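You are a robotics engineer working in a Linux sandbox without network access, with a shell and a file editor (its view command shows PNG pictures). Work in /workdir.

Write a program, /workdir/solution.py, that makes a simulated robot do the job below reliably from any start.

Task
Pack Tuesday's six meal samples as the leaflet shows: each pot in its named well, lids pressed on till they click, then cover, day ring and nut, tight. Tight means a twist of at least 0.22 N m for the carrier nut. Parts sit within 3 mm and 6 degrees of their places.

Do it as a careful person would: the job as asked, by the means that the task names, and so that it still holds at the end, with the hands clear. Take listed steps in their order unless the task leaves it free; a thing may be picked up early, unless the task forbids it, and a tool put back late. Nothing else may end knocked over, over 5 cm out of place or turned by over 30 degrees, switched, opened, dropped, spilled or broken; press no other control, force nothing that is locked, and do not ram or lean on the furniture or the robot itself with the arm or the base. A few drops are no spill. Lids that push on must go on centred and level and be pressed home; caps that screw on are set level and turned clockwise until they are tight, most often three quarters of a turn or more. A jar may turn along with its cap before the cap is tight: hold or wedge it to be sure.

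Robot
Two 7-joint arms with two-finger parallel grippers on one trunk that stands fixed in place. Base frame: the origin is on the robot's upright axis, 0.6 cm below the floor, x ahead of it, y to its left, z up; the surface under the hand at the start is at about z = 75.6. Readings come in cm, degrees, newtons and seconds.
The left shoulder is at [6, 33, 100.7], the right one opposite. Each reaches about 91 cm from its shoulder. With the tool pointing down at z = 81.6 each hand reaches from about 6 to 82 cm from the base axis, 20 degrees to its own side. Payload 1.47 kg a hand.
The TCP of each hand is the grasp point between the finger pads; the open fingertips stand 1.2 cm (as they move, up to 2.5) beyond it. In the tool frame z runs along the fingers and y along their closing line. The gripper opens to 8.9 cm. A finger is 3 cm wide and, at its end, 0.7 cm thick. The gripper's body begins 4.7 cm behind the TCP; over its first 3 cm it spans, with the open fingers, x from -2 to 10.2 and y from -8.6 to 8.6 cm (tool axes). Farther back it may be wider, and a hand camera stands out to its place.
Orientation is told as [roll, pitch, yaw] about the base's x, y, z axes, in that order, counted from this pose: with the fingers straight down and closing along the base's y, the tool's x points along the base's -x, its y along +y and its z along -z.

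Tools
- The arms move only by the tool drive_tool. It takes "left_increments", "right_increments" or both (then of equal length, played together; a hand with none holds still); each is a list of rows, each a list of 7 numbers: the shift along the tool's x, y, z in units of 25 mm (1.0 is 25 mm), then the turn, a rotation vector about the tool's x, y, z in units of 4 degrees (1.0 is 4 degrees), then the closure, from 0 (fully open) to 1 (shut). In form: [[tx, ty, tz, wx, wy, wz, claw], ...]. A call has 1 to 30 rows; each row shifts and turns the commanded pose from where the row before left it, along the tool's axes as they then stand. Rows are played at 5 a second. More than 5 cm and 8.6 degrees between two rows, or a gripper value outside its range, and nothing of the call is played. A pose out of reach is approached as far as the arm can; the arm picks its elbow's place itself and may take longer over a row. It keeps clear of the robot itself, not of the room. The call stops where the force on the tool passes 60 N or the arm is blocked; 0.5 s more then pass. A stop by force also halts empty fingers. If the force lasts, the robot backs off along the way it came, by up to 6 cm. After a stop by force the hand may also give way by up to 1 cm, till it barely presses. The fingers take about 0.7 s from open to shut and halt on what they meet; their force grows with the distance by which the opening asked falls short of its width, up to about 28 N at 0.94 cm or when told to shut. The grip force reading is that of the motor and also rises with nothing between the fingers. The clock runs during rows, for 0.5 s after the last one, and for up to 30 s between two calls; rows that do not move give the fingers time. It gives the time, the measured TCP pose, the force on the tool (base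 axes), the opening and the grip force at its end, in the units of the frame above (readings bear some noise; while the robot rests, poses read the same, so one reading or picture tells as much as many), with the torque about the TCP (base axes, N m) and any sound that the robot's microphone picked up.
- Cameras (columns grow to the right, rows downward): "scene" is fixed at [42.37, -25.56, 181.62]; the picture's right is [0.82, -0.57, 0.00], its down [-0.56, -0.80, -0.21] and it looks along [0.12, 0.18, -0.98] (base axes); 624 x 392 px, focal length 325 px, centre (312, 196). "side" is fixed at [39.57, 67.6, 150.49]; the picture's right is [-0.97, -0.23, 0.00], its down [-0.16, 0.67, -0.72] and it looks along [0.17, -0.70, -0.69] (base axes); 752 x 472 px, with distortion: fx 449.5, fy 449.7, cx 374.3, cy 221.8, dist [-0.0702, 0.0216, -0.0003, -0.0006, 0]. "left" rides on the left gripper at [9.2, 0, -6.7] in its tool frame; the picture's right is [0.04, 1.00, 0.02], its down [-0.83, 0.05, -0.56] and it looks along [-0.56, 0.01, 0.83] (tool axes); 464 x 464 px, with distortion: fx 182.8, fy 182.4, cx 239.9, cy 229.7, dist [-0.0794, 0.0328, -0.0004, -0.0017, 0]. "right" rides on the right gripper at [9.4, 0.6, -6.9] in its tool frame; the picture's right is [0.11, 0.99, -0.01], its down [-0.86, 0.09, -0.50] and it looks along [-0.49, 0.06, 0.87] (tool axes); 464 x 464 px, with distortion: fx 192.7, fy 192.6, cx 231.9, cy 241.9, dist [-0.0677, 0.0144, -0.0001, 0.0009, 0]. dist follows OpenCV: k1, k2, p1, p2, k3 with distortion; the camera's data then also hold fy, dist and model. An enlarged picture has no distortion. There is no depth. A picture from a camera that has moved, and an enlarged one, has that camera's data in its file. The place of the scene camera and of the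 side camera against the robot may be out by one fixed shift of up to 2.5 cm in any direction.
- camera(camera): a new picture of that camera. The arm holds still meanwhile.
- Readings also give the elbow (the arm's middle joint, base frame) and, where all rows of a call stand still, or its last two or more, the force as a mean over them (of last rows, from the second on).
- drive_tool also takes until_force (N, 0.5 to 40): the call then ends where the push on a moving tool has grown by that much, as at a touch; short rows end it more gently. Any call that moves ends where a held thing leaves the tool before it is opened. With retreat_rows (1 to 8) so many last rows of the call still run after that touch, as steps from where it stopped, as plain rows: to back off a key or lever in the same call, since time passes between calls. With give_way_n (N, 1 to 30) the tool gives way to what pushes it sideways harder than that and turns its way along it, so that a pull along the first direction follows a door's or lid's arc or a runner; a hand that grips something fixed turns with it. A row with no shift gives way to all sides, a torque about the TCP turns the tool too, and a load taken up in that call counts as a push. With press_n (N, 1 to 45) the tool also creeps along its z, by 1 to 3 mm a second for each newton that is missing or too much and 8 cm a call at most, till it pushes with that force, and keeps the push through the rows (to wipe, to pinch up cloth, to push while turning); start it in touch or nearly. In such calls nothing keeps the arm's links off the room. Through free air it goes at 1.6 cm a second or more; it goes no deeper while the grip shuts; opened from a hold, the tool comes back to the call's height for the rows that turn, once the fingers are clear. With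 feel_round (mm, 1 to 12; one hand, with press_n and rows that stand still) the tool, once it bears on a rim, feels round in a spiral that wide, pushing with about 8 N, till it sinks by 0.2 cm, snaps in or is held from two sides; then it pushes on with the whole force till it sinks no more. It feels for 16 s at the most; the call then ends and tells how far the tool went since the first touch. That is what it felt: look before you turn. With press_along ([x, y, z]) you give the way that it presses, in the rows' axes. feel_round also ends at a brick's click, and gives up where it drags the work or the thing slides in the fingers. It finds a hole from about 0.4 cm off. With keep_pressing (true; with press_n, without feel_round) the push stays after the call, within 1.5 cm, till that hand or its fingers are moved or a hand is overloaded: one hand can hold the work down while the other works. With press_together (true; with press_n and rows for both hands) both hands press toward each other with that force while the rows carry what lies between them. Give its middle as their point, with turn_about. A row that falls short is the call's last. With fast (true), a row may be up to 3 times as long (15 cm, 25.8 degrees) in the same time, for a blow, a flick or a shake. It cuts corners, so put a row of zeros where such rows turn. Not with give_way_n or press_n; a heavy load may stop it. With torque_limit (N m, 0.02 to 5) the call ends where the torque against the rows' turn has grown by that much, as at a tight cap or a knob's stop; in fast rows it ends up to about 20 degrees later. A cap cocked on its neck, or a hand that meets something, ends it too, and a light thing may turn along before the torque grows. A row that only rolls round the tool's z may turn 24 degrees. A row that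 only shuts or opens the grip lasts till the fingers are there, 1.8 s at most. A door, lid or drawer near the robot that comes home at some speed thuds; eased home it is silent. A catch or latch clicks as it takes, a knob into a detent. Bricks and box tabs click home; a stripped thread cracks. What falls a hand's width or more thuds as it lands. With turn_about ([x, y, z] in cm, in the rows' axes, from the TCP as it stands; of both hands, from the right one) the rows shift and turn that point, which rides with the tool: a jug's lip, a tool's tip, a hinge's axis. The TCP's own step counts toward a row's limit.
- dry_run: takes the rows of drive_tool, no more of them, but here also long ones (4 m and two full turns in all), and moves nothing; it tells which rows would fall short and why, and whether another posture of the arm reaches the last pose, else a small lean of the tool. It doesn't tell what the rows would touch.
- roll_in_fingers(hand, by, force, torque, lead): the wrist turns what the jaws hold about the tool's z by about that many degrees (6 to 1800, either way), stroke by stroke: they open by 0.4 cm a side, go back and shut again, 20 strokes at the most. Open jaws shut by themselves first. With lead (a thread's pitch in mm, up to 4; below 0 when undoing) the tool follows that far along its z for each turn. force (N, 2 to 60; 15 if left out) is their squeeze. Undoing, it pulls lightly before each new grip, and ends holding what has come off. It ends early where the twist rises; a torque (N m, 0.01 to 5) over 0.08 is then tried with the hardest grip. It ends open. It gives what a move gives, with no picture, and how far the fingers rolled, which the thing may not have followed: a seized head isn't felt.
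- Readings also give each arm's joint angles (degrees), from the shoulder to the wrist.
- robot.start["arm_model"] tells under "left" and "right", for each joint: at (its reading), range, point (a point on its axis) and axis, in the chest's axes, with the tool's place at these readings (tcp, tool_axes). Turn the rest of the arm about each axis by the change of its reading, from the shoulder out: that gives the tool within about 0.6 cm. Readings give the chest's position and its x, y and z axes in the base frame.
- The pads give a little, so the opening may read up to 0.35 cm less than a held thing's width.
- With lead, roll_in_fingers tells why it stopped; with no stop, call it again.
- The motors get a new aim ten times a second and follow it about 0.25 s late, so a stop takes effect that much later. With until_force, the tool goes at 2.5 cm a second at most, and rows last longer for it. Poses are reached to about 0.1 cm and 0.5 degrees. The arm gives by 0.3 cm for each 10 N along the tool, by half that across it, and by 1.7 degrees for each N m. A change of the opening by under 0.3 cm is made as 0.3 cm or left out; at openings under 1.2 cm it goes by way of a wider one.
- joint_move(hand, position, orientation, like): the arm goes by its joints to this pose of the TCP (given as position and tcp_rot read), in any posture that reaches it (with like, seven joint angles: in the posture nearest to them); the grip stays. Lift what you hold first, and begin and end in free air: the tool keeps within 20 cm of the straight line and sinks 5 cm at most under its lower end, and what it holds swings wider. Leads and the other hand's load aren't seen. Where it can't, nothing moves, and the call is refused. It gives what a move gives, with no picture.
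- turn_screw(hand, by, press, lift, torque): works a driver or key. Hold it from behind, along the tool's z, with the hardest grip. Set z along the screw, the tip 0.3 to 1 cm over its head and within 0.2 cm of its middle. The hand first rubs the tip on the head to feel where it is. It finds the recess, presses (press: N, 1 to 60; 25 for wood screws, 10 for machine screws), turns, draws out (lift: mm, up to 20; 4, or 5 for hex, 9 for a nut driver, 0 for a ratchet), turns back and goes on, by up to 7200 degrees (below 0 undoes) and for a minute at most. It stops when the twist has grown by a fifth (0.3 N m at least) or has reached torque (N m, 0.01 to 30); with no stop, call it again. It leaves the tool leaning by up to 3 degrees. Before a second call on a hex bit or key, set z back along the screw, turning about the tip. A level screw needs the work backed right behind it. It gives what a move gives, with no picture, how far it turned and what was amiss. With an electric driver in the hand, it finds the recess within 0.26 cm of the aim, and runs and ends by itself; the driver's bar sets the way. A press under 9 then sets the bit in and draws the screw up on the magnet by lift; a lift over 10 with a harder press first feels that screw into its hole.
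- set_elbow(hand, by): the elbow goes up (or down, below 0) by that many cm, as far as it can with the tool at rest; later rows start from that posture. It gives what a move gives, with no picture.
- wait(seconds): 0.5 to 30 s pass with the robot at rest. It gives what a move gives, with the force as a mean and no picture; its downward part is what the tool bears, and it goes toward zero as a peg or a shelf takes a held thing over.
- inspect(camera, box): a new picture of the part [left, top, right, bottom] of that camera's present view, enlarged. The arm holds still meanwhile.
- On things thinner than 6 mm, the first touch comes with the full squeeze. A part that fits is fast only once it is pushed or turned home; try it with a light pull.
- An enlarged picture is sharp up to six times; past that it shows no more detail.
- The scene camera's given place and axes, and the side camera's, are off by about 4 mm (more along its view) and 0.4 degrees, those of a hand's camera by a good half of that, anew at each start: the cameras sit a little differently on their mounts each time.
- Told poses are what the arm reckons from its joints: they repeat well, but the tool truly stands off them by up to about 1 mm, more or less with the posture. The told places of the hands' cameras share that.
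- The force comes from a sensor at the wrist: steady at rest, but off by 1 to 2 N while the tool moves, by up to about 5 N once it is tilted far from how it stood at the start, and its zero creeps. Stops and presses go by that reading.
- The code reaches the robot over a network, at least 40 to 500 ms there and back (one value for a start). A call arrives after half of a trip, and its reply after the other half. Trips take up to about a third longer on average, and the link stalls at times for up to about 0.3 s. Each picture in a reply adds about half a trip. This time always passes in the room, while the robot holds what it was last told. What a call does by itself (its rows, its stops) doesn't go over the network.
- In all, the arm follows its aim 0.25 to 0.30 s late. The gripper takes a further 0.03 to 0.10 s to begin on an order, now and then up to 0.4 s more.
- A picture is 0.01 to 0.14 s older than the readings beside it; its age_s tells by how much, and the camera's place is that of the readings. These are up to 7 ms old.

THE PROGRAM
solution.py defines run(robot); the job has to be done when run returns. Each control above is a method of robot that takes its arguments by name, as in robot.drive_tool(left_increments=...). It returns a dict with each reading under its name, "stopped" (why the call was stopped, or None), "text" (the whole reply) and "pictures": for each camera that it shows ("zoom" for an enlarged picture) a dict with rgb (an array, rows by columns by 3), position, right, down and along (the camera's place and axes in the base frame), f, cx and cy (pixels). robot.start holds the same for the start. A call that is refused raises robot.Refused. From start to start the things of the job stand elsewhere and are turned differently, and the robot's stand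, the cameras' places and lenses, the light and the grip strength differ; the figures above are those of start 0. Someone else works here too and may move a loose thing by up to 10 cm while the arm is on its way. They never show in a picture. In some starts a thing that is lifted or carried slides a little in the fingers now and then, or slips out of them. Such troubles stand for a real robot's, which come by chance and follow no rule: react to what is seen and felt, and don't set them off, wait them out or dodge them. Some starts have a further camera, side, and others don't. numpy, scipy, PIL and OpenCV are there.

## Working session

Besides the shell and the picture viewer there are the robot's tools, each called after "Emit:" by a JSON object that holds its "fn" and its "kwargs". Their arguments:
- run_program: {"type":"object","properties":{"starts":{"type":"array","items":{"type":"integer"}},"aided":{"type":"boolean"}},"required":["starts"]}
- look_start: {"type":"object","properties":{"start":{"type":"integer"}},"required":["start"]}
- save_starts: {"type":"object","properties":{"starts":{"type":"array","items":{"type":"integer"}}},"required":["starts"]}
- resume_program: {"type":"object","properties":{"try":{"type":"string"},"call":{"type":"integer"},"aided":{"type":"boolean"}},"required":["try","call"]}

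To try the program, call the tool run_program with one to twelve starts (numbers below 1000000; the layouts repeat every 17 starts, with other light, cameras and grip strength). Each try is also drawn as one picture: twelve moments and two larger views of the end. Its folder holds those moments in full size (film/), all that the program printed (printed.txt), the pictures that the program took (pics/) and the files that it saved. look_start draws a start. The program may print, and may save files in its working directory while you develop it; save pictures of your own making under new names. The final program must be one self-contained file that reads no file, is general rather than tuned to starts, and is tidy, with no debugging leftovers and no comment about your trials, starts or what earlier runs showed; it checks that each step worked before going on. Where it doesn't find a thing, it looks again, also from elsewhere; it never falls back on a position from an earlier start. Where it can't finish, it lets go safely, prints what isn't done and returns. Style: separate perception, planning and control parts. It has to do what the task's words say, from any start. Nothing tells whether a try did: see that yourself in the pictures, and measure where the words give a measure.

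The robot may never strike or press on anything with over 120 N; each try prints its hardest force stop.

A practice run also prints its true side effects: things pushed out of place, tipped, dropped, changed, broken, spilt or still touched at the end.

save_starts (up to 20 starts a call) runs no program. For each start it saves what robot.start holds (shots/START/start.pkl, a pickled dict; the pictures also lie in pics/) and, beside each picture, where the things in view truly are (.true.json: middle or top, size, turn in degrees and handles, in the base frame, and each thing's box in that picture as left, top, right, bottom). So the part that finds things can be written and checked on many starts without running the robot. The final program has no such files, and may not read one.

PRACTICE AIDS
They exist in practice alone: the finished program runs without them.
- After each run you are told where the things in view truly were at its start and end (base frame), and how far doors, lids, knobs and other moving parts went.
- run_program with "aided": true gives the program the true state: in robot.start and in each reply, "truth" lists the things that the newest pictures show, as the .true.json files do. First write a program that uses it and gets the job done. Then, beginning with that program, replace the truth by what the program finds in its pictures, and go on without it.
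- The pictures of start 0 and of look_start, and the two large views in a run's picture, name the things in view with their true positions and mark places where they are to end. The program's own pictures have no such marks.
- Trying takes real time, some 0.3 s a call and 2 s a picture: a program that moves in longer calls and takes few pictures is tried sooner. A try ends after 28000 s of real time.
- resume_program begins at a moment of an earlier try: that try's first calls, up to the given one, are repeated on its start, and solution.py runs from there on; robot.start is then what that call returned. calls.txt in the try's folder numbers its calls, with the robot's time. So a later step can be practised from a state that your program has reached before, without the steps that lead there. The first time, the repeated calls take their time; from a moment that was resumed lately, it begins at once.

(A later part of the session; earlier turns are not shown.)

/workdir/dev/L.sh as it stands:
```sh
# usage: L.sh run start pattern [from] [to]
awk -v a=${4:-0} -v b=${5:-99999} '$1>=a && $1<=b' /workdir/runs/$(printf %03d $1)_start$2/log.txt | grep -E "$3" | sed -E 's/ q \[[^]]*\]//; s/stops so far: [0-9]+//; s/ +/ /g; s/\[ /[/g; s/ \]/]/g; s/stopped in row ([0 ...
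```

Emit:
{"fn": "run_program", "kwargs": {"starts": [108,109,110,111,113,114,115,120,121,123]}}

```text
start 108: the program ran to its end; ended at 886 s after 438 calls; force stops 0; side effects: none; picture: runs/024_start108/film.png
truly, at the start (base frame, cm): sample carrier middle [55.7, 1.1, 81.4], turned -93.0 degrees; soup sample pot middle [52.5, 36.6, 78.5], turned -12.0 degrees; stew sample pot middle [52.3, -14.2, 78.5], turned 152.0 degrees; peas sample pot middle [51.1, 27.0, 78.5], turned -106.0 degrees; mash sample pot middle [49.5, -34.0, 78.5], turned 177.0 degrees; carrots sample pot middle [51.4, 17.5, 78.5], turned 15.0 degrees; berries sample pot middle [50.4, -26.0, 78.5], turned -63.0 degrees; carrier cover middle [66.0, 25.6, 76.5], turned 108.0 degrees; tuesday ring middle [59.1, -25.0, 76.1], turned -69.0 degrees; sample lid middle [43.4, 20.3, 76.3], turned -48.0 degrees; sample lid middle [43.4, 35.1, 76.3], turned -146.0 degrees; sample lid middle [42.6, 27.8, 76.3], turned -100.0 degrees; sample lid middle [40.4, -32.9, 76.3], turned -127.0 degrees; sample lid middle [44.3, -14.8, 76.3], turned 152.0 degrees; sample lid middle [40.9, -22.6, 76.3], turned -34.0 degrees; carrier nut middle [66.5, -21.4, 76.5], turned -81.0 degrees
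truly, at the end (base frame, cm): sample carrier middle [55.6, 1.1, 81.4], turned -93.0 degrees; soup sample pot middle [56.0, 8.6, 79.2], turned 31.0 degrees; stew sample pot middle [62.2, 4.3, 79.2], turned -179.0 degrees; peas sample pot middle [61.7, -2.9, 79.2], turned -130.0 degrees; mash sample pot middle [55.1, -6.3, 79.2], turned -131.0 degrees; carrots sample pot middle [48.9, -2.3, 79.2], turned 4.0 degrees; berries sample pot middle [49.4, 5.3, 79.2], turned -101.0 degrees; carrier cover middle [55.5, 1.1, 83.8], turned 84.0 degrees; tuesday ring middle [55.6, 1.1, 85.4], turned -45.0 degrees; sample lid middle [62.2, 4.3, 81.9], turned -90.0 degrees; sample lid middle [49.4, 5.3, 81.9], turned 118.0 degrees; sample lid middle [48.9, -2.3, 81.9], turned -160.0 degrees; sample lid middle [55.1, -6.3, 81.9], turned 11.0 degrees; sample lid middle [61.7, -2.9, 81.9], turned 129.0 degrees; sample lid middle [56.0, 8.6, 81.9], turned -17.0 degrees; carrier nut middle [55.6, 1.1, 87.0], turned 84.0 degrees
186 Setback: the berries slipped out of the right hand.
233 Setback: the berries isn't where it was.
886 All is packed and the nut is tight.

start 109: the program ran to its end; ended at 832 s after 407 calls; force stops 0; side effects: none; picture: runs/024_start109/film.png
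truly, at the start (base frame, cm): sample carrier middle [62.6, 14.9, 82.3], turned -87.0 degrees; soup sample pot middle [59.1, 30.6, 79.5], turned 74.0 degrees; stew sample pot middle [56.8, 47.3, 79.5], turned -49.0 degrees; peas sample pot middle [60.0, -0.9, 79.5], turned 52.0 degrees; mash sample pot middle [61.2, -18.7, 79.5], turned 69.0 degrees; carrots sample pot middle [61.8, -10.1, 79.5], turned 1.0 degrees; berries sample pot middle [55.9, 38.1, 79.5], turned -95.0 degrees; carrier cover middle [70.4, 41.3, 77.4], turned 101.0 degrees; tuesday ring middle [71.5, -9.3, 77.1], turned -150.0 degrees; sample lid middle [49.5, 30.9, 77.3], turned -153.0 degrees; sample lid middle [46.9, 47.9, 77.3], turned -30.0 degrees; sample lid middle [47.7, 38.1, 77.3], turned 111.0 degrees; sample lid middle [52.8, -20.7, 77.3], turned 116.0 degrees; sample lid middle [50.4, -2.7, 77.3], turned 27.0 degrees; sample lid middle [53.8, -10.6, 77.3], turned 96.0 degrees; carrier nut middle [76.6, -4.4, 77.4], turned 110.0 degrees
truly, at the end (base frame, cm): sample carrier middle [62.6, 14.9, 82.3], turned -87.0 degrees; soup sample pot middle [62.2, 22.4, 80.2], turned 127.0 degrees; stew sample pot middle [68.7, 18.9, 80.2], turned -73.0 degrees; peas sample pot middle [69.1, 11.5, 80.2], turned 58.0 degrees; mash sample pot middle [62.9, 7.5, 80.2], turned -38.0 degrees; carrots sample pot middle [56.3, 10.8, 80.2], turned -29.0 degrees; berries sample pot middle [55.9, 18.3, 80.2], turned -130.0 degrees; carrier cover middle [62.6, 14.9, 84.8], turned 77.0 degrees; tuesday ring middle [62.5, 14.9, 86.4], turned -96.0 degrees; sample lid middle [69.1, 11.5, 82.9], turned 166.0 degrees; sample lid middle [56.3, 10.8, 82.9], turned -77.0 degrees; sample lid middle [68.7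, 18.9, 82.9], turned 57.0 degrees; sample lid middle [55.9, 18.3, 82.9], turned 158.0 degrees; sample lid middle [62.9, 7.5, 82.9], turned -15.0 degrees; sample lid middle [62.2, 22.4, 82.9], turned 10.0 degrees; carrier nut middle [62.6, 14.9, 88.0], turned -112.0 degrees
266 Setback: the lid isn't where it was.
832 All is packed and the nut is tight.

start 110: the program ran to its end; ended at 878 s after 419 calls; force stops 0; side effects: none; picture: runs/024_start110/film.png
truly, at the start (base frame, cm): sample carrier middle [54.3, 4.3, 80.9], turned 4.0 degrees; soup sample pot middle [48.5, 36.3, 78.1], turned 146.0 degrees; stew sample pot middle [48.6, -27.8, 78.1], turned -5.0 degrees; peas sample pot middle [50.8, -20.0, 78.1], turned 119.0 degrees; mash sample pot middle [50.7, 19.4, 78.1], turned 12.0 degrees; carrots sample pot middle [47.9, 27.9, 78.1], turned 118.0 degrees; berries sample pot middle [50.0, -11.6, 78.1], turned -7.0 degrees; carrier cover middle [60.7, 29.4, 76.1], turned -103.0 degrees; tuesday ring middle [57.8, -22.1, 75.8], turned -158.0 degrees; sample lid middle [39.4, 20.1, 76.0], turned 4.0 degrees; sample lid middle [38.6, 39.6, 76.0], turned 154.0 degrees; sample lid middle [38.8, 30.5, 76.0], turned -27.0 degrees; sample lid middle [38.4, -29.7, 76.0], turned -89.0 degrees; sample lid middle [40.6, -10.4, 76.0], turned 130.0 degrees; sample lid middle [38.1, -21.7, 76.0], turned 58.0 degrees; carrier nut middle [64.8, -19.0, 76.1], turned -82.0 degrees
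truly, at the end (base frame, cm): sample carrier middle [54.3, 4.3, 80.9], turned 4.0 degrees; soup sample pot middle [46.9, 3.9, 78.9], turned 111.0 degrees; stew sample pot middle [50.2, 10.5, 78.9], turned 31.0 degrees; peas sample pot middle [57.4, 10.9, 78.9], turned 124.0 degrees; mash sample pot middle [61.4, 4.8, 78.9], turned 71.0 degrees; carrots sample pot middle [58.2, -1.7, 78.9], turned 65.0 degrees; berries sample pot middle [50.9, -2.3, 78.9], turned 1.0 degrees; carrier cover middle [54.2, 4.3, 83.3], turned -127.0 degrees; tuesday ring middle [54.2, 4.3, 84.9], turned -128.0 degrees; sample lid middle [58.2, -1.7, 81.5], turned -19.0 degrees; sample lid middle [61.4, 4.8, 81.5], turned 59.0 degrees; sample lid middle [57.4, 10.9, 81.5], turned -62.0 degrees; sample lid middle [50.9, -2.3, 81.5], turned 24.0 degrees; sample lid middle [50.2, 10.5, 81.5], turned 94.0 degrees; sample lid middle [46.9, 3.9, 81.5], turned 136.0 degrees; carrier nut middle [54.3, 4.3, 86.5], turned 23.0 degrees
194 Setback: the berries isn't where it was.
878 All is packed and the nut is tight.

start 111: the program ran to its end; ended at 900 s after 444 calls; force stops 0; side effects: none; picture: runs/024_start111/film.png
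truly, at the start (base frame, cm): sample carrier middle [65.6, 12.2, 82.2], turned -85.0 degrees; soup sample pot middle [62.9, -3.7, 79.4], turned -175.0 degrees; stew sample pot middle [60.8, 28.6, 79.4], turned -136.0 degrees; peas sample pot middle [63.3, 38.9, 79.4], turned 121.0 degrees; mash sample pot middle [60.9, 48.4, 79.4], turned 131.0 degrees; carrots sample pot middle [62.0, -12.4, 79.4], turned -135.0 degrees; berries sample pot middle [63.0, -20.1, 79.4], turned -87.0 degrees; carrier cover middle [74.3, 36.5, 77.4], turned -177.0 degrees; tuesday ring middle [69.6, -12.7, 77.1], turned 172.0 degrees; sample lid middle [54.1, 30.4, 77.3], turned -61.0 degrees; sample lid middle [53.9, 46.3, 77.3], turned -170.0 degrees; sample lid middle [54.7, 39.1, 77.3], turned -44.0 degrees; sample lid middle [55.7, -20.9, 77.3], turned -6.0 degrees; sample lid middle [53.3, -5.3, 77.3], turned -37.0 degrees; sample lid middle [52.1, -13.0, 77.3], turned 84.0 degrees; carrier nut middle [76.0, -9.5, 77.4], turned -153.0 degrees
truly, at the end (base frame, cm): sample carrier middle [65.5, 12.2, 82.2], turned -85.0 degrees; soup sample pot middle [64.8, 19.3, 80.1], turned -93.0 degrees; stew sample pot middle [71.3, 16.3, 80.1], turned -142.0 degrees; peas sample pot middle [71.9, 9.3, 80.1], turned 55.0 degrees; mash sample pot middle [66.0, 5.1, 80.1], turned 76.0 degrees; carrots sample pot middle [59.6, 8.1, 80.1], turned -165.0 degrees; berries sample pot middle [58.9, 15.3, 80.1], turned -14.0 degrees; carrier cover middle [65.5, 12.2, 84.5], turned 163.0 degrees; tuesday ring middle [65.5, 12.2, 86.1], turned -121.0 degrees; sample lid middle [71.9, 9.3, 82.7], turned -118.0 degrees; sample lid middle [66.0, 5.1, 82.7], turned 117.0 degrees; sample lid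 middle [71.3, 16.3, 82.7], turned -15.0 degrees; sample lid middle [59.6, 8.1, 82.7], turned -25.0 degrees; sample lid middle [64.8, 19.3, 82.7], turned -110.0 degrees; sample lid middle [58.9, 15.3, 82.7], turned 120.0 degrees; carrier nut middle [65.5, 12.2, 87.6], turned -45.0 degrees
490 Setback: the cover slipped out of the left hand.
541 Setback: the cover slipped out of the left hand.
900 All is packed and the nut is tight.

start 113: the program ran to its end; ended at 890 s after 424 calls; force stops 0; side effects: none; picture: runs/024_start113/film.png
truly, at the start (base frame, cm): sample carrier middle [62.6, 11.5, 82.0], turned -90.0 degrees; soup sample pot middle [59.4, -23.0, 79.2], turned 6.0 degrees; stew sample pot middle [58.3, 44.5, 79.2], turned 133.0 degrees; peas sample pot middle [60.6, 27.2, 79.2], turned -65.0 degrees; mash sample pot middle [61.1, -16.4, 79.2], turned -154.0 degrees; carrots sample pot middle [60.8, -8.2, 79.2], turned 130.0 degrees; berries sample pot middle [60.6, 33.9, 79.2], turned -107.0 degrees; carrier cover middle [72.7, 35.4, 77.2], turned -9.0 degrees; tuesday ring middle [69.5, -16.2, 76.9], turned 24.0 degrees; sample lid middle [52.4, 26.9, 77.1], turned 87.0 degrees; sample lid middle [50.2, 46.6, 77.1], turned -123.0 degrees; sample lid middle [52.0, 36.3, 77.1], turned -41.0 degrees; sample lid middle [51.2, -23.0, 77.1], turned -129.0 degrees; sample lid middle [49.5, -8.2, 77.1], turned 165.0 degrees; sample lid middle [50.6, -15.4, 77.1], turned 27.0 degrees; carrier nut middle [77.7, -11.1, 77.2], turned -23.0 degrees
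truly, at the end (base frame, cm): sample carrier middle [62.6, 11.5, 82.0], turned -90.0 degrees; soup sample pot middle [62.5, 18.9, 79.9], turned 5.0 degrees; stew sample pot middle [68.8, 15.1, 79.9], turned 103.0 degrees; peas sample pot middle [68.8, 7.8, 79.9], turned -87.0 degrees; mash sample pot middle [62.4, 4.3, 79.9], turned -118.0 degrees; carrots sample pot middle [56.1, 8.0, 79.9], turned 136.0 degrees; berries sample pot middle [56.3, 15.2, 79.9], turned -136.0 degrees; carrier cover middle [62.5, 11.4, 84.4], turned -32.0 degrees; tuesday ring middle [62.5, 11.5, 86.0], turned 84.0 degrees; sample lid middle [68.8, 7.8, 82.6], turned 39.0 degrees; sample lid middle [62.4, 4.3, 82.6], turned 135.0 degrees; sample lid middle [68.8, 15.1, 82.6], turned -11.0 degrees; sample lid middle [62.5, 18.9, 82.6], turned 98.0 degrees; sample lid middle [56.1, 8.0, 82.6], turned -99.0 degrees; sample lid middle [56.3, 15.2, 82.6], turned -45.0 degrees; carrier nut middle [62.6, 11.5, 87.6], turned -67.0 degrees
302 Setback: the lid isn't where it was.
890 All is packed and the nut is tight.

start 114: the program ran to its end; ended at 934 s after 408 calls; force stops 0; side effects: none; picture: runs/024_start114/film.png
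truly, at the start (base frame, cm): sample carrier middle [57.0, 16.1, 81.4], turned -90.0 degrees; soup sample pot middle [54.8, 47.0, 78.9], turned -116.0 degrees; stew sample pot middle [57.1, -17.7, 78.9], turned 140.0 degrees; peas sample pot middle [55.9, -11.8, 78.9], turned -125.0 degrees; mash sample pot middle [56.6, 33.4, 78.9], turned -11.0 degrees; carrots sample pot middle [57.9, -6.4, 78.9], turned -36.0 degrees; berries sample pot middle [54.0, 40.9, 78.9], turned -18.0 degrees; carrier cover middle [65.9, 43.2, 77.1], turned -28.0 degrees; tuesday ring middle [62.5, -11.6, 76.9], turned -71.0 degrees; sample lid middle [48.5, 30.7, 77.0], turned -37.0 degrees; sample lid middle [48.2, 45.0, 77.0], turned 0.0 degrees; sample lid middle [46.7, 38.3, 77.0], turned -54.0 degrees; sample lid middle [48.3, -19.8, 77.0], turned 84.0 degrees; sample lid middle [50.5, -3.0, 77.0], turned 65.0 degrees; sample lid middle [47.6, -12.5, 77.0], turned -59.0 degrees; carrier nut middle [72.0, -8.9, 77.1], turned 137.0 degrees
truly, at the end (base frame, cm): sample carrier middle [56.8, 16.2, 81.4], turned -90.0 degrees; soup sample pot middle [56.7, 22.6, 79.6], turned -87.0 degrees; stew sample pot middle [62.3, 19.3, 79.6], turned -154.0 degrees; peas sample pot middle [62.3, 12.9, 79.6], turned -173.0 degrees; mash sample pot middle [56.7, 9.8, 79.6], turned -66.0 degrees; carrots sample pot middle [51.2, 12.9, 79.6], turned -13.0 degrees; berries sample pot middle [51.3, 19.4, 79.6], turned -79.0 degrees; carrier cover middle [56.8, 16.1, 83.5], turned -53.0 degrees; tuesday ring middle [56.8, 16.2, 84.9], turned -11.0 degrees; sample lid middle [51.2, 12.9, 81.9], turned 11.0 degrees; sample lid middle [62.3, 19.3, 81.9], turned 18.0 degrees; sample lid middle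 [56.7, 22.6, 81.9], turned 28.0 degrees; sample lid middle [56.7, 9.8, 81.9], turned 90.0 degrees; sample lid middle [62.3, 12.9, 81.9], turned 24.0 degrees; sample lid middle [51.3, 19.4, 81.9], turned -18.0 degrees; carrier nut middle [56.8, 16.2, 86.3], turned 37.0 degrees
380 Setback: the lid isn't where it was.
934 All is packed and the nut is tight.

start 115: the program ran to its end; ended at 867 s after 411 calls; force stops 0; side effects: none; picture: runs/024_start115/film.png
truly, at the start (base frame, cm): sample carrier middle [48.8, -3.4, 81.0], turned -101.0 degrees; soup sample pot middle [46.9, -33.9, 78.5], turned -126.0 degrees; stew sample pot middle [45.2, -26.4, 78.5], turned 160.0 degrees; peas sample pot middle [48.5, -19.2, 78.5], turned -120.0 degrees; mash sample pot middle [50.7, 24.1, 78.5], turned 154.0 degrees; carrots sample pot middle [50.0, 15.6, 78.5], turned 165.0 degrees; berries sample pot middle [51.9, 30.5, 78.5], turned -144.0 degrees; carrier cover middle [62.6, 22.5, 76.7], turned 55.0 degrees; tuesday ring middle [55.5, -26.7, 76.4], turned -72.0 degrees; sample lid middle [42.1, 13.5, 76.6], turned 58.0 degrees; sample lid middle [43.6, 31.0, 76.6], turned 112.0 degrees; sample lid middle [43.2, 22.9, 76.6], turned -42.0 degrees; sample lid middle [39.9, -35.2, 76.6], turned -56.0 degrees; sample lid middle [37.6, -19.5, 76.6], turned -12.0 degrees; sample lid middle [37.4, -26.4, 76.6], turned 15.0 degrees; carrier nut middle [60.5, -22.5, 76.7], turned -59.0 degrees
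truly, at the end (base frame, cm): sample carrier middle [48.8, -3.4, 81.0], turned -101.0 degrees; soup sample pot middle [50.0, 3.1, 79.2], turned -115.0 degrees; stew sample pot middle [54.9, -1.4, 79.2], turned 111.0 degrees; peas sample pot middle [53.6, -7.7, 79.2], turned -108.0 degrees; mash sample pot middle [47.4, -9.8, 79.2], turned 101.0 degrees; carrots sample pot middle [42.5, -5.5, 79.2], turned 160.0 degrees; berries sample pot middle [43.8, 0.9, 79.2], turned 161.0 degrees; carrier cover middle [48.7, -3.4, 83.2], turned 7.0 degrees; tuesday ring middle [48.7, -3.4, 84.6], turned -48.0 degrees; sample lid middle [47.4, -9.8, 81.5], turned -19.0 degrees; sample lid middle [50.0, 3.1, 81.5], turned 22.0 degrees; sample lid middle [54.9, -1.4, 81.5], turned -114.0 degrees; sample lid middle [53.6, -7.7, 81.5], turned -80.0 degrees; sample lid middle [42.5, -5.5, 81.5], turned -59.0 degrees; sample lid middle [43.8, 0.9, 81.5], turned 39.0 degrees; carrier nut middle [48.8, -3.4, 86.0], turned 44.0 degrees
160 Setback: the soup isn't where it was.
867 All is packed and the nut is tight.

start 120: the program ran to its end; ended at 909 s after 460 calls; force stops 0; side effects: none; picture: runs/024_start120/film.png
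truly, at the start (base frame, cm): sample carrier middle [57.4, 19.5, 80.0], turned -73.0 degrees; soup sample pot middle [50.1, 1.3, 77.4], turned -102.0 degrees; stew sample pot middle [50.7, -6.5, 77.4], turned -3.0 degrees; peas sample pot middle [47.4, 43.9, 77.4], turned -148.0 degrees; mash sample pot middle [50.8, -14.1, 77.4], turned 36.0 degrees; carrots sample pot middle [49.0, 33.3, 77.4], turned 83.0 degrees; berries sample pot middle [49.1, 50.6, 77.4], turned -39.0 degrees; carrier cover middle [59.6, 43.7, 75.6], turned -35.0 degrees; tuesday ring middle [61.3, -5.5, 75.3], turned 168.0 degrees; sample lid middle [42.4, 33.2, 75.5], turned 136.0 degrees; sample lid middle [39.8, 50.8, 75.5], turned 106.0 degrees; sample lid middle [41.1, 40.8, 75.5], turned -74.0 degrees; sample lid middle [43.4, -14.9, 75.5], turned 3.0 degrees; sample lid middle [42.5, 1.8, 75.5], turned 146.0 degrees; sample lid middle [42.3, -6.3, 75.5], turned -116.0 degrees; carrier nut middle [66.9, 0.6, 75.6], turned 176.0 degrees
truly, at the end (base frame, cm): sample carrier middle [48.5, 17.8, 80.0], turned -75.0 degrees; soup sample pot middle [46.7, 24.3, 78.1], turned -15.0 degrees; stew sample pot middle [53.2, 22.6, 78.1], turned 23.0 degrees; peas sample pot middle [55.1, 16.2, 78.1], turned 172.0 degrees; mash sample pot middle [50.3, 11.2, 78.1], turned 45.0 degrees; carrots sample pot middle [43.8, 12.9, 78.1], turned 75.0 degrees; berries sample pot middle [42.0, 19.5, 78.1], turned -89.0 degrees; carrier cover middle [48.6, 17.8, 82.3], turned -79.0 degrees; tuesday ring middle [48.6, 17.8, 83.7], turned -171.0 degrees; sample lid middle [55.1, 16.2, 80.5], turned 97.0 degrees; sample lid middle [46.7, 24.3, 80.5], turned 42.0 degrees; sample lid middle [53.2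, 22.6, 80.5], turned -53.0 degrees; sample lid middle [43.8, 12.9, 80.5], turned 0.0 degrees; sample lid middle [50.3, 11.2, 80.5], turned -168.0 degrees; sample lid middle [42.0, 19.5, 80.5], turned -64.0 degrees; carrier nut middle [48.5, 17.8, 85.2], turned 119.0 degrees
62 Setback: the views of the carrier don't agree.
177 Setback: the peas slipped out of the left hand.
909 All is packed and the nut is tight.

start 121: the program ran to its end; ended at 804 s after 380 calls; force stops 0; side effects: none; picture: runs/024_start121/film.png
truly, at the start (base frame, cm): sample carrier middle [46.7, 13.0, 81.5], turned -84.0 degrees; soup sample pot middle [48.5, 37.5, 78.8], turned -133.0 degrees; stew sample pot middle [50.1, 29.4, 78.8], turned -177.0 degrees; peas sample pot middle [48.9, -5.0, 78.8], turned -18.0 degrees; mash sample pot middle [49.5, -20.7, 78.8], turned 52.0 degrees; carrots sample pot middle [47.3, -12.8, 78.8], turned 156.0 degrees; berries sample pot middle [49.3, 47.4, 78.8], turned -23.0 degrees; carrier cover middle [59.7, 35.2, 77.0], turned 96.0 degrees; tuesday ring middle [57.7, -12.2, 76.7], turned -157.0 degrees; sample lid middle [39.7, 31.9, 76.9], turned -86.0 degrees; sample lid middle [41.3, 45.5, 76.9], turned 152.0 degrees; sample lid middle [39.3, 38.8, 76.9], turned 86.0 degrees; sample lid middle [41.1, -21.3, 76.9], turned 88.0 degrees; sample lid middle [40.5, -3.9, 76.9], turned 38.0 degrees; sample lid middle [39.9, -13.8, 76.9], turned -179.0 degrees; carrier nut middle [61.0, -6.2, 77.0], turned 141.0 degrees
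truly, at the end (base frame, cm): sample carrier middle [46.6, 12.9, 81.5], turned -85.0 degrees; soup sample pot middle [45.9, 19.6, 79.5], turned -98.0 degrees; stew sample pot middle [52.1, 16.8, 79.5], turned 170.0 degrees; peas sample pot middle [52.7, 10.2, 79.5], turned -18.0 degrees; mash sample pot middle [47.1, 6.2, 79.5], turned 94.0 degrees; carrots sample pot middle [40.9, 9.0, 79.5], turned -174.0 degrees; berries sample pot middle [40.3, 15.7, 79.5], turned -83.0 degrees; carrier cover middle [46.6, 13.0, 83.7], turned 59.0 degrees; tuesday ring middle [46.6, 13.0, 85.2], turned -121.0 degrees; sample lid middle [40.9, 9.0, 82.0], turned 10.0 degrees; sample lid middle [40.3, 15.7, 82.0], turned 110.0 degrees; sample lid middle [47.1, 6.2, 82.0], turned -75.0 degrees; sample lid middle [45.9, 19.6, 82.0], turned 160.0 degrees; sample lid middle [52.7, 10.2, 82.0], turned -5.0 degrees; sample lid middle [52.1, 16.8, 82.0], turned -119.0 degrees; carrier nut middle [46.6, 12.9, 86.7], turned 31.0 degrees
804 All is packed and the nut is tight.

start 123: the program ran to its end; ended at 1083 s after 476 calls; force stops 0; side effects: none; picture: runs/024_start123/film.png
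truly, at the start (base frame, cm): sample carrier middle [64.9, 6.5, 81.2], turned -86.0 degrees; soup sample pot middle [60.9, -21.1, 78.4], turned 126.0 degrees; stew sample pot middle [62.0, -29.9, 78.4], turned 34.0 degrees; peas sample pot middle [64.7, 39.1, 78.4], turned 1.0 degrees; mash sample pot middle [64.5, 22.9, 78.4], turned 118.0 degrees; carrots sample pot middle [62.0, -13.2, 78.4], turned 123.0 degrees; berries sample pot middle [63.8, 31.3, 78.4], turned -74.0 degrees; carrier cover middle [76.4, 27.0, 76.4], turned -47.0 degrees; tuesday ring middle [69.1, -19.2, 76.1], turned -131.0 degrees; sample lid middle [56.3, 26.1, 76.3], turned -68.0 degrees; sample lid middle [55.9, 41.2, 76.3], turned -159.0 degrees; sample lid middle [55.7, 33.9, 76.3], turned -178.0 degrees; sample lid middle [53.6, -29.3, 76.3], turned 57.0 degrees; sample lid middle [50.6, -10.0, 76.3], turned 106.0 degrees; sample lid middle [51.5, -19.1, 76.3], turned -11.0 degrees; carrier nut middle [77.0, -18.0, 76.4], turned -104.0 degrees
truly, at the end (base frame, cm): sample carrier middle [64.9, 6.5, 81.2], turned -86.0 degrees; soup sample pot middle [64.3, 13.8, 79.1], turned 180.0 degrees; stew sample pot middle [71.1, 10.6, 79.1], turned -19.0 degrees; peas sample pot middle [71.3, 3.3, 79.1], turned -72.0 degrees; mash sample pot middle [65.2, -0.8, 79.1], turned 75.0 degrees; carrots sample pot middle [58.7, 2.4, 79.1], turned 93.0 degrees; berries sample pot middle [58.3, 9.8, 79.1], turned -98.0 degrees; carrier cover middle [64.8, 6.4, 83.6], turned -25.0 degrees; tuesday ring middle [64.8, 6.5, 85.2], turned -65.0 degrees; sample lid middle [71.3, 3.3, 81.7], turned -122.0 degrees; sample lid middle [58.3, 9.8, 81.7], turned 81.0 degrees; sample lid middle [64.3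, 13.8, 81.7], turned 62.0 degrees; sample lid middle [58.7, 2.4, 81.7], turned 63.0 degrees; sample lid middle [65.2, -0.8, 81.7], turned -16.0 degrees; sample lid middle [71.1, 10.6, 81.7], turned 85.0 degrees; carrier nut middle [64.9, 6.5, 86.8], turned -157.0 degrees
410 Setback: the lid on the stew didn't click.
490 Setback: the lid on the stew didn't click.
1083 All is packed and the nut is tight.
```

```bash
cd /workdir; grep -n '!!' runs/024_start{111,123,108}/log.txt | cut -c1-110; W=175 bash dev/L.sh 24 111 'STEP cover|PLAN cover|FIT.*cover|slipped|<pick|grip|insert' 255 335 | awk '/STEP cover/{p=1} p' | head -40
```

```text
runs/024_start111/log.txt:325:277   490 !! Setback: the cover slipped out of the left hand.
runs/024_start111/log.txt:347:303   541 !! Setback: the cover slipped out of the left hand.
runs/024_start111/log.txt:501:444   900 !! All is packed and the nut is tight.
runs/024_start123/log.txt:210:184   410 !! Setback: the lid on the stew didn't click.
runs/024_start123/log.txt:244:221   490 !! Setback: the lid on the stew didn't click.
runs/024_start123/log.txt:535:476  1083 !! All is packed and the nut is tight.
runs/024_start108/log.txt:98: 95   186 !! Setback: the berries slipped out of the right hand.
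runs/024_start108/log.txt:116:117   233 !! Setback: the berries isn't where it was.
runs/024_start108/log.txt:495:438   886 !! All is packed and the nut is tight.
270 476 STEP cover
270 476 PLAN cover left cost 0.2 tilt 0 spins 69 67 [74.28 36.4 76.55] [65.46 12.15 83.6] True
271 480 l travel<pick [74.12 36.37 82.85] F [-0.1 0.1 0.6] Tz 0.0 w 4.12
272 480 FIT pick cover [0.05 0.08 -0.08 0. -0. -0.] sup 0.92 136 [74.33 36.47 76.47]
273 482 l feel<pick [74.32 36.49 81.23] F [-0.4 -0.1 0.5] Tz 0.0 w 4.12
274 484 l feel<pick [74.37 36.47 79.73] F [-0.1 0.1 0.9] Tz -0.01 w 4.12
275 485 l set_fingers<grip [74.36 36.46 79.72] F [-0.3 0.1 0.9] Tz 0.0 w 3.29
276 486 l shift<pick [74.37 36.5 82.92] F [-0.2 0.1 -0.3] Tz -0.02 w 3.29
277 490 l travel<insert [67.49 21.88 94.76] F [-0.4 0.2 0.9] Tz 0.0 w 1.91 stopped in row 13 (left hand): the held thing left the tool; the commanded pose is now the measured 
277 490 !! Setback: the cover slipped out of the left hand.
277 490 STEP cover
296 524 PLAN cover left cost 0.0 tilt 0 spins 69 67 [70.04 29.31 76.72] [65.43 12.14 83.6] True
298 536 l travel<pick [70.21 29.44 83.07] F [-0.3 0.3 0.8] Tz 0.0 w 4.07
299 536 FIT pick cover [-0.1 0.14 0.01 -0. -0. 0.] sup 0.67 131 [69.94 29.45 76.73]
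300 537 l feel<pick [69.91 29.46 81.49] F [-0.3 -0.1 0.6] Tz 0.01 w 4.07
301 539 l feel<pick [69.99 29.48 80.1] F [-1.1 0.3 4.6] Tz -0.02 w 4.07
302 540 l set_fingers<grip [69.99 29.53 80.14] F [0.1 0.7 3.5] Tz 0.05 w 3.24
303 541 l shift<pick [69.89 29.39 83.15] F [-0.7 0. 0.6] Tz -0.01 w 1.89 stopped in row 4 (left hand): the held thing left the tool; the commanded pose is now the measured one
303 541 !! Setback: the cover slipped out of the left hand.
303 541 STEP cover
324 579 PLAN cover left cost 0.1 tilt 0 spins 117 127 [69.9 29.15 76.83] [65.45 12.17 83.6] True
326 592 l travel<pick [69.86 29.14 83.03] F [-0.5 0. 0.6] Tz 0.0 w 4.07
327 592 FIT pick cover [-0.19 0.15 -0.01 -0. 0. -0.] sup 0.71 129 [69.71 29.3 76.82]
328 594 l feel<pick [69.68 29.33 81.48] F [-0.5 -0.3 0.7] Tz -0.01 w 4.07
329 595 l feel<pick [69.79 29.28 80.12] F [-0.3 0. 2.2] Tz 0.0 w 4.07
330 596 l set_fingers<grip [69.81 29.28 80.17] F [-1. 0.4 4.4] Tz -0.05 w 3.31
331 598 l shift<pick [69.72 29.23 83.19] F [-0.5 -0.2 -0.6] Tz -0.01 w 3.31
332 602 l travel<insert [65.43 12.18 93.49] F [-0.2 -0.2 0.1] Tz 0.0 w 3.31
333 602 FIT held cover [0.34 0.04 -0.22] turn 4.6 sup 0.93 122
333 602 ASM track_carrier<insert [-0. -0.05 -0.13 -0.49] sup 0.81 116 [65.45 12.12 77.25] 34.3
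```

```bash
cd /workdir && W=150 bash dev/L.sh 24 123 'STEP lid|PLAN lid|FIT|press_lid|push_down|!!|lower' 125 250 | awk '/STEP lid on the stew/{p=1} p' | head -75
```

```text
158 360 STEP lid on the stew
158 360 PLAN lid left cost 1.0 tilt 0 spins 61 127 [51.57 -19.1 75.45] [70.92 10.49 81.06] True
160 369 FIT pick lid [-0.05 0. -0.02 -0. 0. 0.] sup 0.90 81 [51.52 -19.1 75.44]
166 383 FIT held lid [-0.05 0.05 0.06] turn 0.3 sup 0.92 76
167 386 l feel<lower [70.88 10.49 85.13] F [-0.2 -0.1 -0.4] Tz 0.0 w 6.0
168 388 l feel<lower [70.96 10.47 83.43] F [0. -0.7 2.6] Tz 0.01 w 6.0
171 391 FIT check_seat lid [0.07 -0.03 -0.05 -0. 0. 0.] sup 0.84 80 [70.94 10.48 81.02]
171 391 FIT check_seat lid [0.07 -0.04 -0.04 -0.35 0.43 -0.] sup 0.84 81 [70.93 10.47 81.03]
172 393 l travel<press_lid [71.69 9.48 87.07] F [-0.2 -0.2 0.] Tz 0.02 w 0.0
173 394 l set_fingers<press_lid [71.69 9.46 87.08] F [-0.4 -0.4 -0.6] Tz 0.01 w 0.0
174 394 ASM track_carrier<press_lid [0.08 -0.05 0.1 -0.12] sup 0.59 362 [64.85 6.47 76.18] 33.1
175 398 l feel<press_lid [71.74 9.39 85.24] F [0.3 -0.7 0.5] Tz 0.01 w 0.0 TOUCH 9
176 399 l settle<push_down [71.75 9.39 85.25] F [0.2 -0.5 0.2] Tz 0.01 w 0.0
177 400 l shift<push_down [71.79 9.37 85.23] F [-0.1 -0.5 5.] Tz 0.02 w 0.0
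178 402 l shift<push_down [71.77 9.37 85.22] F [0. -0.4 10.] Tz 0.02 w 0.0
179 403 l shift<push_down [71.75 9.36 85.2] F [0.5 -0.4 15.4] Tz 0.01 w 0.0
180 404 l shift<push_down [71.7 9.36 85.19] F [0.6 -0.9 20.2] Tz 0.01 w 0.0
181 406 l shift<push_down [71.69 9.38 85.19] F [0.7 -1.1 25.4] Tz 0.02 w 0.0
182 407 l shift<push_down [71.67 9.37 85.18] F [0.5 -0.6 30.3] Tz 0.02 w 0.0
183 408 l shift<push_down [71.77 9.34 85.28] F [-0.7 0. 2.3] Tz 0.02 w 0.0 stopped in row 2 (left hand): the arm was blocked; the commanded pose is no
184 410 l shift<press_lid [71.7 9.34 87.56] F [-0.1 -0.5 -0.1] Tz 0.02 w 0.0 
184 410 !! Setback: the lid on the stew didn't click.
184 410 STEP lid on the stew
208 471 FIT check_seat lid [0.11 -0.04 -0.05 -0. 0. -0.] sup 0.83 77 [71.08 10.47 81.04]
208 471 FIT check_seat lid [0.12 -0.06 -0.02 -0.93 0.22 -0.] sup 0.84 78 [71.09 10.44 81.07]
209 473 l travel<press_lid [71.81 9.43 87.11] F [-0.3 -0.3 0.5] Tz 0.0 w 0.0 
210 474 l set_fingers<press_lid [71.82 9.38 87.06] F [-0.3 0.1 0.1] Tz 0.0 w 0.0 
211 474 ASM track_carrier<press_lid [0.1 -0.08 0.19 -0.45] sup 0.60 351 [64.99 6.43 76.18] 32.9
212 478 l feel<press_lid [71.86 9.4 85.27] F [-0.9 0.3 0.8] Tz 0.01 w 0.0 TOUCH 9
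213 479 l settle<push_down [71.86 9.39 85.27] F [-0.7 0. 0.4] Tz 0.0 w 0.0 
214 480 l shift<push_down [71.83 9.42 85.25] F [-0.5 -0.4 5.6] Tz 0.01 w 0.0 
215 482 l shift<push_down [71.82 9.42 85.24] F [-0.6 -0.3 10.2] Tz 0.01 w 0.0 
216 483 l shift<push_down [71.81 9.42 85.22] F [0. -0.3 15.2] Tz 0.0 w 0.0 
217 484 l shift<push_down [71.78 9.41 85.21] F [-0.1 -0.1 20.2] Tz 0.0 w 0.0 
218 486 l shift<push_down [71.77 9.41 85.19] F [-0.3 0. 25.5] Tz 0.0 w 0.0 
219 487 l shift<push_down [71.73 9.41 85.17] F [0.9 -0.6 30.5] Tz 0.0 w 0.0 
220 488 l shift<push_down [71.77 9.44 85.26] F [-1.7 0.3 4.3] Tz 0.02 w 0.0 stopped in row 2 (left hand): the arm was blocked; the commanded pose is n
221 490 l shift<press_lid [71.78 9.46 87.59] F [-0.5 -0.5 -0.4] Tz 0.01 w 0.0 
221 490 !! Setback: the lid on the stew didn't click.
221 490 STEP lid on the stew
245 550 FIT check_seat lid [0.13 0.03 -0.08 -0. -0. 0.] sup 0.83 78 [71.1 10.49 81.05]
245 550 FIT check_seat lid [0.14 0. -0.04 -0.92 -0.36 0.] sup 0.84 78 [71.12 10.46 81.09]
246 552 l travel<press_lid [71.85 9.29 87.07] F [-0.3 -0.4 -0.2] Tz 0.01 w 0.0 
247 553 l set_fingers<press_lid [71.85 9.29 87.12] F [-0.4 -0.4 0.1] Tz 0.02 w 0.0 
248 553 ASM track_carrier<press_lid [0.08 -0.04 0.21 -0.2] sup 0.56 352 [64.97 6.42 76.18] 33.1
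249 556 l feel<press_lid [71.9 9.25 85.23] F [-0.3 -0.2 0.7] Tz 0.01 w 0.0 TOUCH 9
250 558 l settle<push_down [71.9 9.24 85.24] F [-0.4 -0.1 0.2] Tz 0.01 w 0.0 
```

```bash
cd /workdir && awk '($1>=181 && $1<=183) || ($1>=219&&$1<=220) || ($1>=254 && $1<=260)' runs/024_start123/log.txt | sed -E 's/ +/ /g; s/stops so far: [0-9]+//' | cut -c1-190; echo; grep -h -B1 'snap' runs/024_start123/log.txt | sed -E 's/ +/ /g; s/stops so far: [0-9]+//' | cut -c1-140; echo; grep -c blocked runs/0[12]*/log.txt | grep -v ':0'; for d in runs/02[024]*; do echo -n "${d#runs/}: "; grep -h -B1 snap $d/log.txt | grep -v -e snap -e '^--' | sed -E 's/.*F \[[ ]*[^ ]+ +[^ ]+ +([^] ]+).*/\1/' | tr '\n' ' '; echo; done; ls runs/024_start111 | grep -E 'pick|held' | tail -12 | tr '\n' ' '
```

```text
181 406 l shift<push_down [71.69 9.38 85.19] F [ 0.7 -1.1 25.4] Tz 0.02 w 0.0 q [ 7 46 18 73 -17 53 -40]
182 407 l shift<push_down [71.67 9.37 85.18] F [ 0.5 -0.6 30.3] Tz 0.02 w 0.0 q [ 7 46 18 73 -17 52 -40]
183 408 l shift<push_down [71.77 9.34 85.28] F [-0.7 0. 2.3] Tz 0.02 w 0.0 q [ 7 45 18 74 -17 52 -40]  stopped in row 2 (left hand): the arm was blocked; the commanded pose is now the measur
219 487 l shift<push_down [71.73 9.41 85.17] F [ 0.9 -0.6 30.5] Tz 0.0 w 0.0 q [ 3 47 25 73 -23 53 -36] 
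220 488 l shift<push_down [71.77 9.44 85.26] F [-1.7 0.3 4.3] Tz 0.02 w 0.0 q [ 3 47 25 74 -23 53 -36]  stopped in row 2 (left hand): the arm was blocked; the commanded pose is now the measu
254 563 l shift<push_down [71.79 9.31 85.19] F [ 0.3 -0.7 19.9] Tz 0.02 w 0.0 q [ 1 49 28 70 -26 56 -36] 
255 564 l shift<push_down [71.77 9.29 85.16] F [ 0.2 -0.4 25.6] Tz 0.01 w 0.0 q [ 1 49 28 71 -26 55 -36] 
256 565 l shift<push_down [71.76 9.28 85.15] F [-0.1 -0.3 31. ] Tz 0.02 w 0.0 q [ 1 48 28 72 -26 55 -35] 
257 567 l shift<push_down [71.73 9.3 85.14] F [ 0.7 -1.2 35.5] Tz 0.01 w 0.0 q [ 1 48 28 72 -26 54 -35] 
258 568 l shift<push_down [71.79 9.34 85.15] F [-2. -0.4 3.1] Tz 0.04 w 0.0 q [ 1 48 27 73 -26 54 -35] heard: snap  stopped in row 2 (left hand): the arm was blocked; the commanded pose is n
259 570 l shift<press_lid [71.8 9.32 87.44] F [-0.1 -0.6 -0.4] Tz 0.02 w 0.0 q [ 1 46 28 72 -25 56 -36] 
259 570 STEP lid on the soup
259 570 PLAN lid left cost 1.5 tilt 10 spins 137 36 [55.64 33.86 75.47] [64.57 13.7 81.06] True
260 579 l travel<pick [55.65 33.77 81.47] F [ 0.1 -0.5 0. ] Tz 0.01 w 6.79 q [-32 16 29 128 -1 29 -45] 

156 356 l shift<push_down [72.27 2.98 85.33] F [ 1.5 -0.4 29.1] Tz 0.02 w 0.0 q [ 0 52 37 73 -38 47 -131]
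157 357 l shift<push_down [72.3 2.98 85.22] F [ 2.2 -0.4 33.2] Tz -0.01 w 0.0 q [ 0 52 37 73 -38 46 -131] heard: snap
--
257 567 l shift<push_down [71.73 9.3 85.14] F [ 0.7 -1.2 35.5] Tz 0.01 w 0.0 q [ 1 48 28 72 -26 54 -35] 
258 568 l shift<push_down [71.79 9.34 85.15] F [-2. -0.4 3.1] Tz 0.04 w 0.0 q [ 1 48 27 73 -26 54 -35] heard: snap  stopped in row 2 (left h
--
281 612 l shift<push_down [64.43 13.71 85.03] F [ 0.1 -0.4 18.7] Tz 0.01 w 0.0 q [ -14 42 44 88 -32 61 -120] 
282 614 l shift<push_down [64.41 13.71 84.93] F [ 0.3 0.1 24.3] Tz 0.0 w 0.0 q [ -14 42 44 88 -32 60 -120] heard: snap 
--
304 656 l shift<push_down [58.26 9.63 85.03] F [-1.9 1.1 21.4] Tz 0.01 w 0.0 q [-11 33 41 101 -26 55 -92] 
305 658 l shift<push_down [58.21 9.66 84.95] F [-1.8 0.9 27.6] Tz 0.0 w 0.0 q [-11 33 41 101 -26 54 -92] heard: snap 
--
328 702 r shift<push_down [58.75 2.47 85.14] F [ 0.1 -0.1 18.4] Tz 0.0 w 0.0 q [ 11 42 31 82 -24 61 -56] 
329 703 r shift<push_down [58.74 2.44 85.03] F [-0.7 -1.2 23.7] Tz 0.01 w 0.0 q [ 11 42 31 82 -24 60 -56] heard: snap 
--
353 746 r shift<push_down [65.26 -0.76 85.09] F [-0.7 -1.1 22.4] Tz 0.0 w 0.0 q [ 16 48 19 67 -15 65 17] 
354 747 r shift<push_down [65.24 -0.8 85.03] F [ 0.8 -0.5 27.3] Tz 0.01 w 0.0 q [ 16 48 19 68 -15 64 17] heard: snap 

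runs/020_start15/log.txt:1
runs/020_start4/log.txt:2
runs/020_start9/log.txt:2
runs/022_start15/log.txt:1
runs/024_start123/log.txt:3
020_start1: 
020_start10: 6.4 6.6 7.4 6.9 6.4 6.7 
020_start11: 33.9 30.2 35.6 24.2 29.2 30.8 
020_start12: 31.8 38.3 28.7 32.9 30.5 28.8 
020_start13: 15.6 13.6 15.1 23.3 6.9 12.8 
020_start14: 18.8 16.7 24.8 18.3 16.8 20.2 
020_start15: 31.4 31.3 23.7 34.8 38.5 24. 
020_start3: 12.1 6.3 7.6 17.5 7.3 7.1 
020_start4: 35. 35.8 32.7 29.7 35.2 32.5 
020_start5: 14.8 15.4 18.6 9.9 10.2 7.9 
020_start7: 11. 11.2 6.4 7. 6.7 12.2 
020_start9: 34. 32. 30.8 35.8 37.7 34.2 
022_start1: 5.7 6.3 7.2 -0.3 6.6 0.7 
022_start10: 6.3 6.4 6.9 7.4 6.3 7.5 
022_start14: 17.9 17.2 24.2 15.7 16.1 19.6 
022_start15: 31. 21.4 30.3 34.3 38.5 24.9 
022_start31: 30.8 35.2 35.5 31.7 31.4 38.1 
022_start32: 15.8 10.4 17. 6.1 16.1 16.9 
022_start33: 1.2 168   301 ASM track_carrier<press_lid [ 0.03 -0.01  0.1  -0.34] sup 0.65 416 [47.32 10.42 76.6 ] 22.4 8. 0.7 228   407 ASM track_carrier<press_lid [-0.03  0.   -0.02  0.17] sup 0.75 350 [47.35 10.38 76.6 ] 22.7 0.3 
022_start34: 15.4 4.5 6.9 12.3 14.5 13.5 
022_start35: 30.6 28.5 32. 34.9 35.4 30.7 
022_start36: 30.6 24.5 35.8 20.9 32.4 27.2 
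024_start108: 16.9 10.9 7.1 8.2 14.6 13.5 
024_start109: 11.8 11.2 7.3 8.4 15.4 7.1 
024_start110: 14.7 9.4 27.7 16.9 12.8 19.8 
024_start111: 11. 11.2 19. 14. 5.5 12.3 
024_start113: 22.1 23.3 35.5 23.1 20.8 30.7 
024_start114: 18.8 12.3 28.1 23. 14.3 20.7 
024_start115: 7.5 14.4 16.4 8.6 9.3 14.3 
024_start120: 15.3 16.3 18.4 18.6 14. 13. 
024_start121: 9.2 8.9 6.7 9.5 10.9 17.7 
024_start123: 29.1 35.5 18.7 21.4 18.4 22.4 
327_pick.jpg 327_pick.pkl 333_held.jpg 333_held.pkl 341_pick.jpg 341_pick.pkl 347_held.jpg 347_held.pkl 355_pick.jpg 355_pick.pkl 361_held.jpg 361_held.pkl 
```

```bash
cd /workdir; grep -h -B1 blocked runs/020_start{15,4,9}/log.txt runs/022_start15/log.txt | sed -E 's/ +/ /g; s/stops so far: [0-9]+//' | cut -c1-150; grep -l press_n runs/*/solution.py | sed 's/runs\///; s/_start.*//' | sort -u | tr '\n' ' '; grep -h -B6 -A6 'press_n=' $(grep -l press_n runs/01*/solution.py | head -1) | cut -c1-170 | head -40
```

```text
277 542 r shift<push_down [59.82 8.58 84.11] F [ 0. -1.2 38.5] Tz 0.01 w 0.0 q [ 32 47 8 68 -7 61 -46]
278 543 r shift<push_down [59.85 8.57 84.13] F [ 0.3 -0.6 3.9] Tz 0.01 w 0.0 q [ 32 47 8 69 -7 60 -45] heard: snap  stopped in row 2 (right hand): the
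--
149 308 l shift<push_down [72.31 2.89 85.37] F [ 4. -0.3 35. ] Tz -0.01 w 0.0 q [ -6 57 49 72 -50 51 -125]
150 309 l shift<push_down [72.36 2.89 85.38] F [-0.6 1.1 3. ] Tz -0.03 w 0.0 q [ -6 56 48 73 -50 50 -125] heard: snap  stopped in row 2 (left hand): t
--
177 354 l shift<push_down [71.78 9.21 85.11] F [ 1.6 0. 35.8] Tz -0.01 w 0.0 q [ -1 50 33 72 -31 56 -33] 
178 356 l shift<push_down [71.84 9.22 85.16] F [-0.4 0.5 2.4] Tz 0.0 w 0.0 q [ -1 49 33 72 -31 55 -33] heard: snap  stopped in row 2 (left hand): the 
--
149 308 l shift<push_down [73.47 9.85 86. ] F [ 1.7 -0.6 34. ] Tz -0.01 w 0.0 q [ 6 49 20 67 -17 55 -112]
150 310 l shift<push_down [73.53 9.9 86.06] F [-1.1 0.2 3.8] Tz -0.03 w 0.0 q [ 5 49 20 67 -17 55 -112] heard: snap  stopped in row 2 (left hand): the
--
255 484 r shift<push_down [59.81 8.1 86.1 ] F [ 0.8 -0.8 37.7] Tz 0.01 w 0.0 q [ 22 48 23 68 -18 64 -60] 
256 486 r shift<push_down [59.85 8.13 86.13] F [ 0. -0.8 1.5] Tz -0.01 w 0.0 q [ 23 47 22 68 -18 64 -60] heard: snap  stopped in row 2 (right hand): t
--
272 524 r shift<push_down [59.71 8.48 84.11] F [-0.2 -1.3 38.5] Tz 0.02 w 0.0 q [ 32 47 8 69 -7 61 -46]
273 526 r shift<push_down [59.8 8.45 84.13] F [ 0.1 -1.1 4. ] Tz 0.01 w 0.0 q [ 32 47 8 69 -7 61 -46] heard: snap  stopped in row 2 (right hand): the 
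006 007 008 017 018 019 020 021 022 023 024         way = [self.pose, goal] if by is None else [self.pose, by, goal]
        poses = [pose for a, b in itertools.pairwise(way) for pose in self.arm.between(a, b, step, 3.0)]
        return self.play(self.rows(poses), until_force=force)

    def feel_round(self):
        """Bears down lightly and circles, till the held part drops into or onto its seat."""
        self.play(self.rows([self.pose] * 3), press_n=8.0, feel_round=3.0,
                  press_along=(-self.pose.axes[2]).tolist())

    def settle(self):
        """Holds still for fresh and steady readings."""
        self.play(self.rows([self.pose] * 4))
```

```bash
cd /workdir && for r in 006 007 008; do f=$(ls -d runs/${r}_* | head -1); echo "== $f"; grep -n 'press_n' $f/solution.py | cut -c1-220; grep -i -E 'press|snap|block' $f/printed.txt | cut -c1-230 | head -8; done; ls runs/024_start123/*state.pkl | tr '\n' ' '
```

```text
== runs/006_start0
99:            a.drive([[0]*6+[1]]*15,'press',press_n=45);a.move([*w,94],R)
press left t 205.7 [57.22  0.98 82.29] [-1.8, 0.4, 71.6] F [-11.6   7.9  45.6] T [0.1, 0.32, -0.05] w 0.0 22.1 q [29.3, 33.7, 3.3, 95.3, -2.4, 49.3, -74.9] None []
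press right t 273.3 [70.25 -0.26 87.49] [3.4, 0.9, -88.9] F [-0.2  0.2  0.4] T [-0.05, -0.04, -0.01] w 0.0 22.1 q [30.5, 59.9, -8.4, 41.9, 6.9, 75.1, -66.2] stopped in row 15 (right hand): the arm was blocked (hand on something ou
press right t 336.0 [ 61.99 -10.5   86.78] [0.9, -1.6, -28.6] F [-10.6  -9.3  44.6] T [-0.54, 0.11, 0.07] w 0.0 22.2 q [22.8, 30.1, -0.8, 93.2, -0.2, 55.1, -129.2] None ['stops so far: 1']
== runs/007_start2
74:        if 'now the measured' in r['text'] or 'out of reach' in r['text'] or 'press_n' in kw: s.sync()
134:    a.drive([[0,0,0,0,0,3,1]]*15,'turn',press_n=5,torque_limit=.28);side(np.r_[C,top],8,'carrier')
push r 100.4 [52.93 10.25 85.16] err [0.02 0.01 0.35] [-0.1 -0.3  0. ] F [-1.5 -1.8  6.5] T [-0.05, 0.06, 0.02] w 0.0 21.3 q [25.9, 41.7, 23.6, 79.9, -18.0, 62.0, -33.3] ['heard: snap']
== runs/008_start1
74:        if 'now the measured' in r['text'] or 'out of reach' in r['text'] or 'press_n' in kw: s.sync()
runs/024_start123/061_state.pkl runs/024_start123/075_state.pkl runs/024_start123/089_state.pkl runs/024_start123/103_state.pkl runs/024_start123/117_state.pkl runs/024_start123/131_state.pkl runs/024_start123/158_state.pkl runs/024_start123/184_state.pkl runs/024_start123/221_state.pkl runs/024_start123/259_state.pkl runs/024_start123/283_state.pkl runs/024_start123/306_state.pkl runs/024_start123/330_state.pkl runs/024_start123/355_state.pkl runs/024_start123/371_state.pkl runs/024_start123/385_state.pkl 
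```

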